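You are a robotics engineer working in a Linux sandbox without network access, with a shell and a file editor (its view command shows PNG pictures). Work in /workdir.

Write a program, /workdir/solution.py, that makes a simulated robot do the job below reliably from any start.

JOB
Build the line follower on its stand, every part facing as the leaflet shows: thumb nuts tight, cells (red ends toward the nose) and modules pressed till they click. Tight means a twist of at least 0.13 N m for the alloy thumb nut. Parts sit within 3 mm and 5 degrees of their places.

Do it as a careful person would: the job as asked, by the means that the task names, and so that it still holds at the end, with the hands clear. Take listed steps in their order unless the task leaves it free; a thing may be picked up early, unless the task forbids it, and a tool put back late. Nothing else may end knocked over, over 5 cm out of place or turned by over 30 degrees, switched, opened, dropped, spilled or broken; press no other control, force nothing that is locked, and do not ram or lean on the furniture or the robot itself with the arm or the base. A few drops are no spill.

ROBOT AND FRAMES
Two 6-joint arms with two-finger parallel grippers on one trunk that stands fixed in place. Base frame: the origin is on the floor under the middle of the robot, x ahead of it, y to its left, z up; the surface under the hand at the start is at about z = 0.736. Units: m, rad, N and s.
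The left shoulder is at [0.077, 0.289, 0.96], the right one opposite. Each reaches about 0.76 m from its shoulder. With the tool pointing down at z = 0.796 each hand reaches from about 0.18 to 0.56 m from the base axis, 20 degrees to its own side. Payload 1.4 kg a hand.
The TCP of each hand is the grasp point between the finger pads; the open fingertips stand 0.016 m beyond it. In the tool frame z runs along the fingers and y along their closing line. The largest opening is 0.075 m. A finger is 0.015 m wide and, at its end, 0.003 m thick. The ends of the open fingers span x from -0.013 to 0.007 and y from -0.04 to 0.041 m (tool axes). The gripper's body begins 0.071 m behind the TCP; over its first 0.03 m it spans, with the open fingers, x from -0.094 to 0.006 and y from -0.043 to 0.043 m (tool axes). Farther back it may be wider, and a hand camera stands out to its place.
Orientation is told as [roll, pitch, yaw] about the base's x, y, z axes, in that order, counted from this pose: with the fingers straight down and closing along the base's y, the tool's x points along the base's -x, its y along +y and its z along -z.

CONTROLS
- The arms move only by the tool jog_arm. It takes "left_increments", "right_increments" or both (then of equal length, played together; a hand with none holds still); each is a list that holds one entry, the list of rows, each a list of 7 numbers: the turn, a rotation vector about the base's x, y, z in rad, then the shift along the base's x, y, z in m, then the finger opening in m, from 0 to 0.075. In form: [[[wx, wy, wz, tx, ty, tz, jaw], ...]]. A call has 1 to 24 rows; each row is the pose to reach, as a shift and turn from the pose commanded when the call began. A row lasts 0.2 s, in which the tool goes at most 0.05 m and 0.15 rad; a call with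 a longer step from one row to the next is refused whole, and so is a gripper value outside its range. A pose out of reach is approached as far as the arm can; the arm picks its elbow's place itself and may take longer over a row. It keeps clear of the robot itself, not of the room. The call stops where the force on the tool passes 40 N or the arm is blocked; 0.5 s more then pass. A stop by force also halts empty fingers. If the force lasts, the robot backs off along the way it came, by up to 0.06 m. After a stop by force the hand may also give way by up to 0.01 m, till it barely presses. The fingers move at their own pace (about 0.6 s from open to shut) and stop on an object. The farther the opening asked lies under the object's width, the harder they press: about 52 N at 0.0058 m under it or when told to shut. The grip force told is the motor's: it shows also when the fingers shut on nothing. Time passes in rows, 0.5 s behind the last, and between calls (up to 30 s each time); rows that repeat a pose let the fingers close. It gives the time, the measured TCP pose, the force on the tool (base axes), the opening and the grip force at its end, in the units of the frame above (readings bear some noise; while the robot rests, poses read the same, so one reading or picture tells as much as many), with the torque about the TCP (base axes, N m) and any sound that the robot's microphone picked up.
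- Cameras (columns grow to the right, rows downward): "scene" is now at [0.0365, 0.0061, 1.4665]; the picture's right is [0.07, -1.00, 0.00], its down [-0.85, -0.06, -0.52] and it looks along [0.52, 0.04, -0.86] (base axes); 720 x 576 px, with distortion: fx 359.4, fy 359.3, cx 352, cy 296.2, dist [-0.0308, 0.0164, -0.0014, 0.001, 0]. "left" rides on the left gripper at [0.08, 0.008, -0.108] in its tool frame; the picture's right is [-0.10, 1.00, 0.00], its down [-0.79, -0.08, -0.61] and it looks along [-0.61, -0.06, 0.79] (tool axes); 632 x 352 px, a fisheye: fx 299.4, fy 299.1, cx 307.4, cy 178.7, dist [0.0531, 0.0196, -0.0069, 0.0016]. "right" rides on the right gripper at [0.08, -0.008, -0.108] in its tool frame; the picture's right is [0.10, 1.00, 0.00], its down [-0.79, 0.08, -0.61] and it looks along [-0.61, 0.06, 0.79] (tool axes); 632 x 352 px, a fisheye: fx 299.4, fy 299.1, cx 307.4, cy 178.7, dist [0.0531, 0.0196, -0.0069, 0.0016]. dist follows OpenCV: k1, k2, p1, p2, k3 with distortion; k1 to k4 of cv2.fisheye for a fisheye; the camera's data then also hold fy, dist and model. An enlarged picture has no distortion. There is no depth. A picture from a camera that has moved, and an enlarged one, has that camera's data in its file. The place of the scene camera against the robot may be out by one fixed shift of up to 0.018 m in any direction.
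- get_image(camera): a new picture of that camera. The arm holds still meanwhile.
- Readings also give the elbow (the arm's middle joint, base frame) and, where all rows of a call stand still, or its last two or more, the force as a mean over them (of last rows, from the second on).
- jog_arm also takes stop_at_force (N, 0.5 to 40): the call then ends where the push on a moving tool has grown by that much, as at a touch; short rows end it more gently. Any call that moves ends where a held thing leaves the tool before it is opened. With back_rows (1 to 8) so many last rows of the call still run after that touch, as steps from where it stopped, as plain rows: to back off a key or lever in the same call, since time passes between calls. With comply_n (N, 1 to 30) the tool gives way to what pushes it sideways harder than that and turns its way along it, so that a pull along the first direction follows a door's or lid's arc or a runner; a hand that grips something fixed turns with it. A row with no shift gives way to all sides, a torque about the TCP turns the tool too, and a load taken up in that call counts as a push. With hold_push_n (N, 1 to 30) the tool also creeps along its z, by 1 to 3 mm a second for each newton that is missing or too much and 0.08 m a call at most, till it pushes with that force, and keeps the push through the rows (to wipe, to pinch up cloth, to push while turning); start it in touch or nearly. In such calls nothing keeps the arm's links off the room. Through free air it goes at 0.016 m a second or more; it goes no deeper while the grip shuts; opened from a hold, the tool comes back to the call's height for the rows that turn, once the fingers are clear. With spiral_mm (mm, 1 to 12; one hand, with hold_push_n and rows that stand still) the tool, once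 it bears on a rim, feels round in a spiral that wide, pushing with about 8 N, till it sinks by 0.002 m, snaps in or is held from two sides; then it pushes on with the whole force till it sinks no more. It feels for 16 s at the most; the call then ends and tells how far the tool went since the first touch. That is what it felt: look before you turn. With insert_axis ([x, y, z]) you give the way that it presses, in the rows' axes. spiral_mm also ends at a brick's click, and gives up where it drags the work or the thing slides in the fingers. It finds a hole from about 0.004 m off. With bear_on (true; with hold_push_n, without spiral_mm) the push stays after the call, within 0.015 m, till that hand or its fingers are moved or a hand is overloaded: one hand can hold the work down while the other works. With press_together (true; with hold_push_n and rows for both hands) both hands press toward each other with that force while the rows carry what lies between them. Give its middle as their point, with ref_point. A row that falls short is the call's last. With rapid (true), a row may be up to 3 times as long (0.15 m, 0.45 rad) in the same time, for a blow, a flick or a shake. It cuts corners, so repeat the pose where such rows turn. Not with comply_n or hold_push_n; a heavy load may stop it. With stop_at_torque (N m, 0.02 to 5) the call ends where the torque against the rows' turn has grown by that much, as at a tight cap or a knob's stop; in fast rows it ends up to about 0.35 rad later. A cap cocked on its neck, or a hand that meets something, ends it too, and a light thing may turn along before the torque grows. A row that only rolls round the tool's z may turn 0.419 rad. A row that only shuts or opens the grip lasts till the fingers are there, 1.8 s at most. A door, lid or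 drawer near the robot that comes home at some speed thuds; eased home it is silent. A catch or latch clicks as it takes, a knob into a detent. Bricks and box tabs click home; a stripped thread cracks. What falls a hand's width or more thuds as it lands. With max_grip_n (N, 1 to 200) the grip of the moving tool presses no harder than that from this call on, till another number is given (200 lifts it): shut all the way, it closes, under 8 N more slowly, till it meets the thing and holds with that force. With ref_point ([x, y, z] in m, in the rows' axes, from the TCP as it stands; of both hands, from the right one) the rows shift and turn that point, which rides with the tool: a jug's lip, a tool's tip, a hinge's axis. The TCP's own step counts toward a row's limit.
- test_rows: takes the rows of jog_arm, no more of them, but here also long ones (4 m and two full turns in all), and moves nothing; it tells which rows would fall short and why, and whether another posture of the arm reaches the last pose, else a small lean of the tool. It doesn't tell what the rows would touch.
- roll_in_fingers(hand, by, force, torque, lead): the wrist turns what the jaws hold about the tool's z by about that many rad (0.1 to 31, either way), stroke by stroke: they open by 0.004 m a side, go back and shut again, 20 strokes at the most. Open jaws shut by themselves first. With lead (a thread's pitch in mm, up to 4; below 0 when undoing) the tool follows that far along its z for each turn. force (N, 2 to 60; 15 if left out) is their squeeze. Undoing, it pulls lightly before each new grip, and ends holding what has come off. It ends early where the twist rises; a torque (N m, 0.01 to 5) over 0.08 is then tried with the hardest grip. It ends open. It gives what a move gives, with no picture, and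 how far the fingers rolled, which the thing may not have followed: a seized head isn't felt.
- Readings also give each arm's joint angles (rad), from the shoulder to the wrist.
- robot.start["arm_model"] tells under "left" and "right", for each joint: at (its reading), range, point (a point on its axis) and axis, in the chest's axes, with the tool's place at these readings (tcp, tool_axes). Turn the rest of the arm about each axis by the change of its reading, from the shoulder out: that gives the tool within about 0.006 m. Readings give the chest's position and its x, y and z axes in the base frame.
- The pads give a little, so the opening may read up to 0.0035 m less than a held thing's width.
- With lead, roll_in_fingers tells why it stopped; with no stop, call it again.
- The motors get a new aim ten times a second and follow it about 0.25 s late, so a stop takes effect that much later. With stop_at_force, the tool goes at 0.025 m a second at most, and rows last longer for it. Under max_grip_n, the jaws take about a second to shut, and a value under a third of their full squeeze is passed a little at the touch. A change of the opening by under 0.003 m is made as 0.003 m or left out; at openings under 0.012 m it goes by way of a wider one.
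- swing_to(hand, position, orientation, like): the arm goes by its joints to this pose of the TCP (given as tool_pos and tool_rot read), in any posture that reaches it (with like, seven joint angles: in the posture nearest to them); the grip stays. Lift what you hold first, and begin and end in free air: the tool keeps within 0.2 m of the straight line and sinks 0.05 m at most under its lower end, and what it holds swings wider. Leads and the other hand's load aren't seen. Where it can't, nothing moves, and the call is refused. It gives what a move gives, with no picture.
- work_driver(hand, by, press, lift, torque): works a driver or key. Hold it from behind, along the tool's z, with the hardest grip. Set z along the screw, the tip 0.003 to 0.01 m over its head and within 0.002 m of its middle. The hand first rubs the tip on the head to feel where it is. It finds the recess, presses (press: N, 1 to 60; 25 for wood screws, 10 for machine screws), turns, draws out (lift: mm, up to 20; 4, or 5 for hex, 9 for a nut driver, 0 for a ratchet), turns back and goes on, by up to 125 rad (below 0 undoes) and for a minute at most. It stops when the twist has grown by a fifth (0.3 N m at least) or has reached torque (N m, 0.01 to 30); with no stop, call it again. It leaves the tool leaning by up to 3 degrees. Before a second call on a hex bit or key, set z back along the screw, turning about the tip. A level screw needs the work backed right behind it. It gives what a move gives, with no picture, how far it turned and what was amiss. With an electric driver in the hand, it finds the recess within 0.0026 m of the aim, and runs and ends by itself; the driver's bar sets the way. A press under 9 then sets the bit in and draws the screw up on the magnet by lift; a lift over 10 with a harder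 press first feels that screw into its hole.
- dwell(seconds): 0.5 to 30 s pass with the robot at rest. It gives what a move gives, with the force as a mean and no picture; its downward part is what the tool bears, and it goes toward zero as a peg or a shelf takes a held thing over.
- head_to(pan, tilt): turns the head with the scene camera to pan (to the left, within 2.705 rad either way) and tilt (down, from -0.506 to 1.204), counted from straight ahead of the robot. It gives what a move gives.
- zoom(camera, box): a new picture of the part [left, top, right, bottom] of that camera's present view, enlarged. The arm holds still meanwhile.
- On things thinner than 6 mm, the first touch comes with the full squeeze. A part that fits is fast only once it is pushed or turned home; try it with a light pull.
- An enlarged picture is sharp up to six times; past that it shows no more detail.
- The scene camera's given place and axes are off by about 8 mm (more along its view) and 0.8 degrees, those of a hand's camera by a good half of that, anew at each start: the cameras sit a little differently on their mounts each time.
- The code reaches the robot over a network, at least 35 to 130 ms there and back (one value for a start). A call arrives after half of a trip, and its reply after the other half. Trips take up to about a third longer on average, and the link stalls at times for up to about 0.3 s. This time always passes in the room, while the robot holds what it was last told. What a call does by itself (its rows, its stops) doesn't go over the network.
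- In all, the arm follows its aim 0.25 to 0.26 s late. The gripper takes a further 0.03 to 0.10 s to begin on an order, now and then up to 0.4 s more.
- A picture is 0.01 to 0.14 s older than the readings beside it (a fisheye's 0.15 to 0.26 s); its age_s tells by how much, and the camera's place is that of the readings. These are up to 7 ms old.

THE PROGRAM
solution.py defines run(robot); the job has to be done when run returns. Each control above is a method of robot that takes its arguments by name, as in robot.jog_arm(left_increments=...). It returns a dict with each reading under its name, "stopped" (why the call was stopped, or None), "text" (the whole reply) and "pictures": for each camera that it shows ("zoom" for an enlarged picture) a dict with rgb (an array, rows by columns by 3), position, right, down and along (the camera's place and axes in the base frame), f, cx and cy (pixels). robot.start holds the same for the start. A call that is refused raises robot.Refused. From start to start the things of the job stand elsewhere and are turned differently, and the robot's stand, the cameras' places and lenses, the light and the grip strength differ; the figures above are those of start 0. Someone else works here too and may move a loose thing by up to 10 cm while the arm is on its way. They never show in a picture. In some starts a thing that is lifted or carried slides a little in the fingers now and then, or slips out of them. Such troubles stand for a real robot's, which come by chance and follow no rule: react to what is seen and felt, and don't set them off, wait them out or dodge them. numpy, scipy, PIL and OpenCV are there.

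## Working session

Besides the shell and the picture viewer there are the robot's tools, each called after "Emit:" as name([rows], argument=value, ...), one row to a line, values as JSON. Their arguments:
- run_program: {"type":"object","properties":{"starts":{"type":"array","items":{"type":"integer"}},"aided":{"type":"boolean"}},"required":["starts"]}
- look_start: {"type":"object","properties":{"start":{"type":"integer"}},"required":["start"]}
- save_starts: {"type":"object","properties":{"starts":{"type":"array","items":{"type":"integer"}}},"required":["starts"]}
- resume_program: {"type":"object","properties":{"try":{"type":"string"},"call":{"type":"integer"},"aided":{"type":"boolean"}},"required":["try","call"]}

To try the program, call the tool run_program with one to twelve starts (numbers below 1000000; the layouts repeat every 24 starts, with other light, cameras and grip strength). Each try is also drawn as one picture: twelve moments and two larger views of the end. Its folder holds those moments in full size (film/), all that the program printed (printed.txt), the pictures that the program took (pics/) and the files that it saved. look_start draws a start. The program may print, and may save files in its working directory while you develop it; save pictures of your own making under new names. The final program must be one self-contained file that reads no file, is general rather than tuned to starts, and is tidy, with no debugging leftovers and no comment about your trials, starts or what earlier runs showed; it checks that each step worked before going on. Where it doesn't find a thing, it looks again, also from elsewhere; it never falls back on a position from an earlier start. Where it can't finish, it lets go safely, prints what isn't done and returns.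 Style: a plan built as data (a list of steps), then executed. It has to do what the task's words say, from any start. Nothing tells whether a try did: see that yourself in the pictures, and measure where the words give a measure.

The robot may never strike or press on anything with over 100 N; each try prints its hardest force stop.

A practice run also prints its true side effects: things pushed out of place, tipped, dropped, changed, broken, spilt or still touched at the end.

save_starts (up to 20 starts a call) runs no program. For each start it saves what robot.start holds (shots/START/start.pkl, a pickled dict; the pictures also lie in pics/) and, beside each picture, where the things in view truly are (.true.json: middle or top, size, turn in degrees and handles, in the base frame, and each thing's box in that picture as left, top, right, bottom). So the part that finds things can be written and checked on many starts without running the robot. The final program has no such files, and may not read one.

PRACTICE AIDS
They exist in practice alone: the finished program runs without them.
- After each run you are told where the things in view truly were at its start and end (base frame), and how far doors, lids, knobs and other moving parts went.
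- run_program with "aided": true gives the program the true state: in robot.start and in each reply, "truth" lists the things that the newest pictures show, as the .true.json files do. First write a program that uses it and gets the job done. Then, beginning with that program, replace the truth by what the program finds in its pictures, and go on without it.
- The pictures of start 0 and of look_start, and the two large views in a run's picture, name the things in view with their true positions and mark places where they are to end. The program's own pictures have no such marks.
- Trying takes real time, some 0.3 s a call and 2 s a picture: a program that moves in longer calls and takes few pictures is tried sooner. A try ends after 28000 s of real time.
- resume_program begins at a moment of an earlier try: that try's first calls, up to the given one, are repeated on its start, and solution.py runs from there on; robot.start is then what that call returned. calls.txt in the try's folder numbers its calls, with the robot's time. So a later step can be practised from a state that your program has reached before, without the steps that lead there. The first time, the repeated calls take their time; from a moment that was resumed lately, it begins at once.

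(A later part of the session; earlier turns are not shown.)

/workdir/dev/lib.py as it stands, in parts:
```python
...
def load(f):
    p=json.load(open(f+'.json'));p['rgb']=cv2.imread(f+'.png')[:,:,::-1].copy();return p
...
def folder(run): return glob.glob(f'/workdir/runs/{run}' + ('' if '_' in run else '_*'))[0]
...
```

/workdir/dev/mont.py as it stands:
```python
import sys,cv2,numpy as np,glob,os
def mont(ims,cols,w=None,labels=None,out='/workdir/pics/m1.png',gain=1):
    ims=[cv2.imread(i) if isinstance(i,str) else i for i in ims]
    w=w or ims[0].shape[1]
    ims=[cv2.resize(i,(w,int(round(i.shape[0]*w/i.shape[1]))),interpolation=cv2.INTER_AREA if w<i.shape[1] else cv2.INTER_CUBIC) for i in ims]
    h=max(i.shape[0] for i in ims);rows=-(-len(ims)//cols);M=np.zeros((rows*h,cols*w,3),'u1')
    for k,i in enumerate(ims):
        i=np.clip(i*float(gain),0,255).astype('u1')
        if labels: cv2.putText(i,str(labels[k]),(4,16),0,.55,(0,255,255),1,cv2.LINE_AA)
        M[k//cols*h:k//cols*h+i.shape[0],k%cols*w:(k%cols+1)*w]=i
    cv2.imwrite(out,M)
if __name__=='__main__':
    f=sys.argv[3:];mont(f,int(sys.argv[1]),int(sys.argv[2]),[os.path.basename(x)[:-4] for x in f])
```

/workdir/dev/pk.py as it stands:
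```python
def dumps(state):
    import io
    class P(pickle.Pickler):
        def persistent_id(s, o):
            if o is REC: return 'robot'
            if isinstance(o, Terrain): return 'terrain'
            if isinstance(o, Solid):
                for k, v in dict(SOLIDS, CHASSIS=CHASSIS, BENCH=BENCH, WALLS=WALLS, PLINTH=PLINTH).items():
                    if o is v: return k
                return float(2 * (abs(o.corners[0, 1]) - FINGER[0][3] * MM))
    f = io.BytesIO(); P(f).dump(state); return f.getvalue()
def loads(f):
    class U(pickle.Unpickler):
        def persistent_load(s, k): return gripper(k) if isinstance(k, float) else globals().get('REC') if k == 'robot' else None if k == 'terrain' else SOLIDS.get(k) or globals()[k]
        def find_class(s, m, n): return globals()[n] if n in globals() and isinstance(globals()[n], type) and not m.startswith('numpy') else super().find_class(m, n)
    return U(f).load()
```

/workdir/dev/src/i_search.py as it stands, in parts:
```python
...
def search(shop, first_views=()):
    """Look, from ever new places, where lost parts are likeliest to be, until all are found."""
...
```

```bash
cd /workdir/dev; for r in /workdir/runs/04[6-9]_start*; do echo -n "$(basename $r | sed 's/_start/:/') "; grep -E "located clamp bar" $r/log.txt | sed 's/[][]/ /g' | awk '{printf "%s ", $9}'; ./V $(basename $r) 2>/dev/null | grep -o "clamp bar [^;]*" | tr '\n' ' '; echo -n "| "; done; cat V
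```

```text
046:28 0.04 clamp bar [-0.1  0.5 -0.3] y-4 t0 | 046:31 -0.38 clamp bar [-0.2  0.4 -0.3] y-3 t0 | 046:32 -0.01 | 046:37 clamp bar [-507.8  -17.6  -36.3] y0 t0 clamp bar [ 58.8  54.8 -54.3] y0 t0 | 046:38 0.05 | 046:47 0.08 clamp bar [-0.2 -1.  -0.3] y3 t0 | 047:48 -0.46 | 047:49 0.39 | 047:50 0.12 | 047:51 -0.33 | 047:53 clamp bar [-508.8  -25.4  -37.3] y1 t0 clamp bar [ 65.7 120.6 -55.3] y0 t0 | 047:54 0.04 clamp bar [ 0.5 -0.4 -0. ] y3 t0 | 047:57 | 047:58 0. | 047:59 0.14 clamp bar [-0.3  0.  -0.3] y2 t0 | 047:61 0.04 | 047:64 clamp bar [-509.   -18.     0.7] y0 t1 clamp bar [ 76.2 -10.1 -55.3] y0 t0 | 047:65 0.43 | 048:50 0.33 | 048:51 0.11 | 048:53 0.4 clamp bar [ 0.1 -0.1  0. ] y3 t0 | 048:57 0.22 | 048:58 0.01 clamp bar [-0.3  0.  -0.3] y3 t0 | 048:60 0.18 clamp bar [-0.4  0.  -0.8] y2 t0 | 048:63 0.03 | 048:66 -0.09 | 048:67 0.8 clamp bar [-0.  -0.1 -0.3] y-4 t0 | 048:68 0.09 clamp bar [ 0.6 -0.1 -0.8] y3 t0 | 048:69 0.12 | 048:70 0.23 | 049:53 -0.14 2.57 clamp bar [-0.  -0.9  0. ] y2 t0 | 049:57 -0.05 1.62 | 049:63 0.23 1.31 | 049:66 -0.21 2.03 | 049:67 -0.15 -2.46 clamp bar [ 0.4 -0.1 -0.3] y-2 t0 | 049:68 -0.08 1.87 | 049:76 0.11 -3.57 clamp bar [ 0.1  0.1 -0.3] y-4 t0 | 049:79 0.86 1.48 | 049:80 -0.09 2.67 clamp bar [ 0.   0.3 -0.3] y2 t0 | 049:85 0.08 2.79 clamp bar [ 0.2 -0.9 -0.3] y3 t0 | 049:86 -0.05 0.12 | 049:95 -0.02 -1.07 | #!/usr/bin/env python
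# end state of aided runs against the nominal seats
from lib import *
KINDS = {'drive unit': 'drive unit', 'clamp bar': 'clamp bar', 'upper deck': 'deck', 'lithium cell': 'cell', 'line sensor': 'line sensor','alloy thumb nut': 'thumb nut', 'controller board': 'controller', 'driver module': 'driver', 'buzzer module': 'buzzer', 'range sensor': 'range sensor'}
for f in sorted(sum([glob.glob(f'/workdir/runs/{a}*') for a in sys.argv[1:]],[])):
    log=pickle.load(open(f+'/log.pkl','rb'));T=[e['truth'] for n,k,e,t in log if e.get('truth')]
    last=max(T[-4:][::-1],key=len);cs=[x for t in T for x in t if x['name']=='robot chassis'];c=cs[-1]
    C=frame(rot_z(c['yaw']*DEG),np.array(c['centre'])-[0,0,.0375]);P,Q,N=[],[],[]
    for s in PLAN:
        S=frame(rot_z(s.seat[3]*DEG),np.array(s.seat[:3])*MM);S=shift(.012,0,.054)@S if s.base else S
        m=apply(S,SOLIDS[s.kind].middle);xs=[x for x in last if KINDS.get(x['name'])==s.kind]
        if xs: x=min(xs,key=lambda x:norm(x['centre']-apply(C,m)));P.append(m);Q.append(apply(inverse(C),np.array(x['centre'])));N.append((s,x))
    P,Q=np.array(P),np.array(Q);d=Q-P;ok=np.linalg.norm(d,axis=1)<.006
    a=np.polyfit(P[ok,0],d[ok,1],1)[0] if ok.sum()>5 else 0;d=Q@rot_z(a)-P;d-=np.median(d[ok],axis=0)
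    o=[]
    for (s,x),e in zip(N,d):
        per=360 if s.kind in('drive unit','cell','deck','driver','controller','range sensor') else 180
        y=0 if s.kind=='thumb nut' else (x['yaw']-c['yaw']-a/DEG-s.seat[3]+per/2)%per-per/2;t=0 if s.kind in('cell','drive unit') else x.get('tilt',0)
        if norm(e)>.0015 or abs(y)>2 or t>1: o.append(f"{s.name} {np.round(e/MM,1)} y{y:.0f} t{t};")
    print(f[-11:],len(N),'chassis',np.round((np.array(c['centre'])-cs[0]['centre'])/MM),c['yaw']-cs[0]['yaw'],c.get('tilt'),*o[:6])
```

```bash
cd /workdir/dev; cat > g4.py <<'E'
from lib import *
import re
for run in sys.argv[1:]:
    f=folder(run);log=pickle.load(open(f+'/log.pkl','rb'));txt=open(f+'/log.txt').read()
    a=int(re.search(r'\[\s*(\d+) +\d+s\] done 2',txt)[1]);b=int(re.search(r'\[\s*(\d+) +\d+s\] done 3',txt)[1]);s=int(re.search(r'\[\s*(\d+) +\d+s\] spanner',txt)[1])
    o=[];last=None
    for n,k,e,t in log:
        for x in e.get('truth',[]):
            if x['name']=='robot chassis': cy=x['yaw']
        for x in e.get('truth',[]):
            if x['name']=='clamp bar' and a-1<=n<=b+30 and x['yaw']-cy!=last: last=x['yaw']-cy;o.append(f"{n}:{(last+90)%180-90:.0f}")
    print(run,a,s,b,*o,'| truth at',sum(1 for n,k,e,t in log if s<n<b and e.get('truth')))
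E
python g4.py 049_start76 049_start85 049_start80 049_start67 049_start53 048_start67 046_start28; ./L 049_start76 170 | awk '/STEP 3/,/STEP 4/' | grep -E "spanner|stroke|located" | tail -22
```

```text
[232 474s] stroke [0.43 -0.17 -1.47] -0.03 6.04 1.17 gap 16.2 16.2 twist 0.07 [-0.18 -0.05 0.33 -0.1 -1.05]
[234 480s] stroke [0.25 0.38 -1.21] -0.02 6.03 0.96 gap 16.2 16.5 twist 0.02 [-0.26 0.02 0.4 -0.38 -0.69]
[236 485s] stroke [0.19 0.47 -1.02] -0.03 6.03 0.76 gap 16.2 16.2 twist 0.0 [-0.21 -0.09 0.63 -0.11 -0.54]
[238 491s] stroke [-0.6 0.97 -0.85] -0.04 6.04 0.56 gap 16.2 16.2 twist 0.09 [0.23 -0.05 0.79 1.22 -0.18]
[240 497s] stroke [0.5 0.86 -0.61] -0.03 6.04 0.36 gap 16.2 15.8 twist 0.02 [-0.02 -0.07 0.65 0.04 -0.17]
[242 506s] stroke [-0.48 0.35 -0.61] -0.03 6.08 0.16 gap 15.9 55.1 twist -0.05 [0.18 0.19 0.64 0. -0.09]
[244 513s] stroke [0.06 0.7 -0.48] -0.02 6.03 0.0 gap 15.9 35.3 twist 0.08 [-0.17 0.01 0.54 -0.15 0.15]
[246 520s] stroke [-0.92 0.88 -0.4] -0.03 5.95 0.0 gap 16.7 38.3 twist 0.26 [-0.04 -0.2 0.63 1.2 0.43]
[248 524s] stroke [0.66 -0.96 -0.02] 2.98 3.22 0.0 gap 16.7 40.0 twist 0.2 [-0.11 -0.03 -0.3 -0.97 -0.01]
[249 525s] stroke [0.66 -0.96 -0.02] 3.22 3.46 0.0 gap 16.7 40.0 twist 0.21 [-0.09 0.03 -0.4 -1.03 0.03]
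[250 527s] stroke [0.66 -0.96 -0.02] 3.46 3.73 0.0 gap 16.7 39.7 twist 0.16 [-0.23 -0.09 -0.59 -0.59 -0.07]
[253 535s] stroke [-0.89 1.12 -0.46] -0.04 5.96 0.0 gap 15.9 34.2 twist 0.23 [0.48 -0.29 1.13 3.17 0.42]
[256 540s] stroke [-0.33 1.51 2.29] 2.99 3.19 0.0 gap 15.9 34.8 twist 0.34 [0.33 -0.23 -0.66 0.39 2.05]
[257 541s] stroke [-0.33 1.51 2.29] 3.19 3.38 0.0 gap 16.2 35.9 twist 0.4 [0.31 -0.22 -0.65 0.23 1.74]
[258 542s] stroke [-0.33 1.51 2.29] 3.38 3.58 0.0 gap 16.2 36.2 twist 0.27 [0.1 -0.16 -0.8 -0.42 1.87]
[261 547s] stroke [0.91 0.49 1.72] 3.0 3.2 0.0 gap 15.7 55.0 twist 0.32 [0.04 -0.17 -0.42 -0.08 1.6]
[262 548s] stroke [0.91 0.49 1.72] 3.2 3.37 0.0 gap 15.7 54.8 twist 0.41 [0.1 -0.34 -0.78 -0.42 1.74]
[263 549s] stroke [0.91 0.49 1.72] 3.37 3.54 0.0 gap 15.7 54.8 twist 0.38 [0.13 -0.44 -0.89 -0.58 1.79]
[267 553s] located thumb nut 0.99 [-0.21 0.14 -0.03 0.05 -0.15 -0.19]
[269 557s] located drive unit 0.94 [0.2 0.38 -0.14 0.5 -0.5 0.44]
[270 557s] located drive unit 0.91 [0.1 0.27 -0.11 0.17 -0.33 0.46]
[271 557s] located clamp bar 0.88 [0.13 -1.11 -3.57 0.21 0.6 -0.55]Traceback (most recent call last):
  File "/workdir/dev/g4.py", line 11, in <module>
    if x['name']=='clamp bar' and a-1<=n<=b+30 and x['yaw']-cy!=last: last=x['yaw']-cy;o.append(f"{n}:{(last+90)%180-90:.0f}")
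                                  ^^^^^^^^^^^^
TypeError: '<=' not supported between instances of 'int' and 'str'
```

```bash
cd /workdir/dev; sed -i 's/for n,k,e,t in log/for n,(_,k,e,t) in enumerate(log)/g' g4.py; python g4.py 049_start76 049_start85 049_start80 049_start67 049_start53 048_start67 046_start28;  ./L 049_start76 170 | grep spanner | head -1; ./L 049_start85 170 | grep spanner | head -1
```

```text
049_start76 146 189 271 145:0 166:1 194:0 200:1 210:0 214:1 215:2 222:4 224:3 225:4 226:1 229:2 230:1 231:2 232:-1 233:1 235:4 238:-1 239:0 240:-1 241:4 242:-2 243:0 244:-3 254:-4 257:-3 | truth at 81
049_start85 170 192 246 169:0 219:4 227:3 | truth at 53
049_start80 142 164 244 141:0 185:-1 189:0 191:-1 194:0 200:1 208:3 209:0 214:3 221:2 | truth at 79
049_start67 186 207 259 185:0 219:1 225:2 226:1 227:2 229:3 234:-1 235:3 236:0 237:3 238:-3 | truth at 51
049_start53 135 155 207 134:0 166:-3 167:0 169:2 187:3 | truth at 51
048_start67 176 197 281 175:1 204:2 206:1 207:3 214:2 218:-1 219:0 226:2 230:3 239:0 240:2 241:1 242:2 244:3 245:-4 | truth at 83
046_start28 115 143 222 114:1 139:0 191:-3 203:-4 205:-3 | truth at 78
[189 356s] spanner right 7 3 pace 1.03 along [-0.41 0.11 -0.91] tip [-1.17 0.31 2.55] 29.8
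[192 343s] spanner right 16 8 pace 1.45 along [-0.12 -0.12 -0.98] tip [0.08 0.08 2.4] 29.8
```

```bash
cd /workdir/dev; for r in 66 86 95 76; do echo == $r; ./L 049_start$r 150 | grep -m1 -B9 "TROUBLE the drive unit" | grep -vE "nudge|look" | tail -6; done; echo == 57; ./K 049_start57 0 2 | grep -vE "found|gripped" | cut -c1-120 | head -60
```

```text
== 66
[94 222s] settled [0.06 0.33 0.2 -0.15 0.32 -0.06] [-0.11 1.04 -0.29]
[95 223s] gripped 7.6 of 8.0 58.6
[97 224s] held 0.67 [-0.18 0.9 -0.15 -0.21 0.2 0.04]
[97 224s] stop 1.76 True [114. 41.16 36.5] tilt 40.0 along [0.66 -0. -0.75] 24.0
[98 227s] SOUND stopped in row 7 (left hand): the held thing left the tool; the commanded pose is now the measured one
[99 228s] TROUBLE the drive unit slipped out of the fingers
== 86
[77 197s] found off by [0.42 -2.35 -0.07 -0.68 -0.14 -1.09]
[78 200s] at grip [0.15 0.04 0.02 -0.35 -0.21 0.98]
[79 201s] settled [0.06 -0.61 -0.17 -1.1 -0.44 0.58] [0.84 -0.98 0.39]
[80 202s] gripped 7.5 of 8.0 59.0
[81 204s] SOUND stopped in row 4 (left hand): the held thing left the tool; the commanded pose is now the measured one
[82 204s] TROUBLE the drive unit slipped out of the fingers
== 95
[48 149s] settled [0.02 0.64 -0.16 -0.21 -0.09 0.14] [0.08 -3.31 1.08]
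[49 150s] gripped 7.8 of 8.0 53.2
[51 152s] held 0.71 [-0.26 -0.61 -0.15 0.09 -0. -0.04]
[51 152s] stop 0.08 True [114. -41.16 36.5] tilt 10.0 along [0.15 -0. -0.99] 24.0
[52 155s] SOUND stopped in row 5 (left hand): the held thing left the tool; the commanded pose is now the measured one
[53 156s] TROUBLE the drive unit slipped out of the fingers
== 76
[69 142s] held 0.66 [0.49 0.14 -0.62 0.21 0.2 0.03]
[69 142s] stop 3.86 True [114. 41.16 36.5] tilt 50.0 along [0.77 0.01 -0.63] 24.0
[70 147s] travel left 16 to [103.53 75.16 109.73] miss [1.01 -0.16 -0.2 1.43 2.57 -0.67] None
[71 147s] held 0.76 [-0.11 -0.14 0.03 0.05 0.03 0.01]
[73 150s] held 0.79 [-1.27 -0.86 0.71 3.02 0.12 0.27]
[73 150s] TROUBLE the drive unit has slid in the fingers
== 57
[53 166s] === STEP 0 near drive unit
[53 166s] start drive unit 2.74 left width 8.0 24.0 skew 0.0 along [0. 0. -1.] tip [-15.14 -61.5 14.35] 1
[66 187s] stop 1.76 True [114. -41.16 36.5] tilt 40.0 along [0.66 -0.01 -0.75] 24.0
[72 198s] dipped [-0.08 0.81 -0.01 -0.93 -2.11 27.54] gate 26 [0.4 0.39 1.5]
[75 202s] rubbed [0.5 -0.25 -0.54 1.25 -2.93 27.19]
[77 207s] rubbed [-0.01 -0.46 -0.45 0.49 -5.68 21.84]
[84 217s] dipped [0.53 0.71 -0.17 -0.28 -0.35 6.78] gate 7.5 [-2.8 -1.61 1.29]
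[87 222s] rubbed [-0.14 0.11 -0.43 -0.32 0.13 2.06]
[91 226s] TRUTH drive [115.5 -40. 36.5] y2 t33 chass [0.8 -0.3 37.5] y1 t0
[91 226s] done 0 60 s 38 calls
[91 226s] === STEP 1 far drive unit
[91 226s] start drive unit 7.54 left width 8.0 24.0 skew 0.0 along [0. 0. -1.] tip [-20.05 -61.5 2.5] 43
[98 260s] stop 7.0 False [-240. -210. 8.9] tilt 16.8 along [-0.21 -0.18 -0.96] 24.0
[101 266s] put down [0.21 -0.13 0.41 -0.06 1.89 2.65] [0.51 0.27 4.6]
[103 269s] start drive unit 3.04 right width 60.0 75.0 skew 0.0 along [-0.48 -0.36 -0.81] tip [0. -63.47 -8.33] 43
[116 290s] stop 0.48 True [114. 41.16 36.5] tilt 0.0 along [-0.01 0.35 -0.94] 75.0
[124 300s] dipped [-1.05 -0.15 -0.08 0.28 1.87 19.] gate 26 [2.76 -8.51 -0.82]
[135 313s] dipped [-0.14 -0.47 0.71 -0.19 0.26 7.04] gate 7.5 [0.99 -2.41 2.99]
[138 317s] rubbed [0.47 0.11 -0.09 -0.54 1.56 7.72]
[140 322s] rubbed [0.23 -0.27 -0.33 -0.87 2.09 7.85]
[144 327s] dipped [-0.71 -0.72 0.17 0.4 1.28 8.12] gate 7.5 [0.91 0.59 2.1]
[147 332s] rubbed [0.57 -0.17 -0.2 0.11 2.29 7.58]
[149 336s] rubbed [0.35 -0.21 -0.32 -0.58 2. 7.81]
[159 348s] dipped [-1.21 -0.47 0.81 0.7 -1.51 6.15] gate 7.5 [2.06 -7.81 -0.52]
[162 353s] rubbed [0.6 0.19 -0.35 -0.5 0.61 8.13]
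[164 357s] rubbed [0.72 -0.03 -0.25 -1.17 2.48 7.9]
[171 366s] dipped [-1.2 -0.35 0.03 -1.36 0.82 9.88] gate 7.5 [0.38 -4.1 0.09]
[174 370s] rubbed [1. 0.36 -0.22 -2.32 4.36 12.22]
[176 375s] rubbed [1.44 0.26 -0.44 -1.2 5.02 13.44]
[183 382s] dipped [0.2 -0.08 0.56 0.47 1.46 10.54] gate 7.5 [-1.11 -1.2 0.2]
[186 386s] rubbed [0.56 0.26 -0.37 -1.72 3.09 9.66]
[188 391s] rubbed [0.51 0.2 -0.39 -0.45 3.39 10.46]
[190 393s] dipped [0.4 0.18 -0.38 -0.4 3.34 9.72] gate 7.5 [1.08 -3.51 0.69]
[193 397s] rubbed [0.71 0.15 -0.24 -1.98 3.29 10.09]
[195 402s] rubbed [0.66 0.16 -0.41 -0.64 2.02 9.71]
[195 402s] TROUBLE the drive unit does not go into its seat
[195 402s] stop 8.31 False [-240. -210. 8.9] tilt 16.8 along [-0.62 0.08 -0.78] 75.0
[198 431s] put down [-0.24 -0.28 0. 1.33 -1.19 1.46] [4.58 -3.73 2.49]
[201 435s] start drive unit 3.51 right width 60.0 75.0 skew 0.0 along [-0.59 0.08 -0.81] tip [0. -63.47 -8.33] 1
[204 437s] start drive unit 3.52 right width 60.0 75.0 skew 0.0 along [-0.58 0.12 -0.8] tip [0. -63.47 -8.33] 1
[214 451s] stop 1.44 True [114. 41.16 36.5] tilt 20.0 along [-0.32 0.34 -0.89] 75.0
[220 461s] dipped [-0.68 -0.24 0.16 -0.23 1.98 20.69] gate 26 [1.47 -5.31 -0.22]
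[223 465s] dipped [-0. -0.16 -0.06 0.38 0.37 6.69] gate 7.5 [0.77 -6.31 1.88]
[226 469s] rubbed [0.89 0.13 -0.26 -0.95 4.15 7.25]
[228 474s] rubbed [0.52 0.2 -0.22 -0.49 4.87 7.55]
[232 479s] dipped [-0.9 0.16 0.04 -0.45 1.55 8.31] gate 7.5 [1.07 -5.71 1.58]
[235 483s] rubbed [1.05 0.01 -0.29 -0.94 5.29 7.23]
[237 488s] rubbed [0.9 0.14 -0.48 -0.95 5.23 7.26]
[248 501s] dipped [-1.19 -1.35 -0.09 0.69 -0.93 8.93] gate 7.5 [0.38 -2.91 1.19]
[251 505s] rubbed [0.72 0.24 -0.03 -1.4 4.1 10.02]
[253 510s] rubbed [-0.15 0.27 0.3 -2.35 4.82 10.86]
[264 524s] dipped [-1.55 -0.09 0.41 -1.01 -0.37 8.5] gate 7.5 [0.96 -7.31 1.18]
[267 528s] rubbed [1.37 0.34 -0.11 -1.87 5.91 11.09]
[269 533s] rubbed [0.35 0.06 0.21 -1.49 5.33 10.64]
[273 538s] dipped [-0.88 -0.55 -0.04 0.32 0.7 8.16] gate 7.5 [1.27 -4.51 0.89]
[276 542s] rubbed [1.02 0.47 -0.01 -0.98 3.83 10.58]
[278 547s] rubbed [0.21 0.29 0.32 -0.74 5.37 9.19]
[283 553s] dipped [-0.5 -0.23 0.18 -0.85 3.06 7.34] gate 7.5 [-0.62 -4.3 1.59]
[286 558s] rubbed [1.02 0.32 -0.04 -2.34 5.77 10.98]
[288 562s] rubbed [0.08 0.17 0.21 -1.03 3.29 10.02]
```

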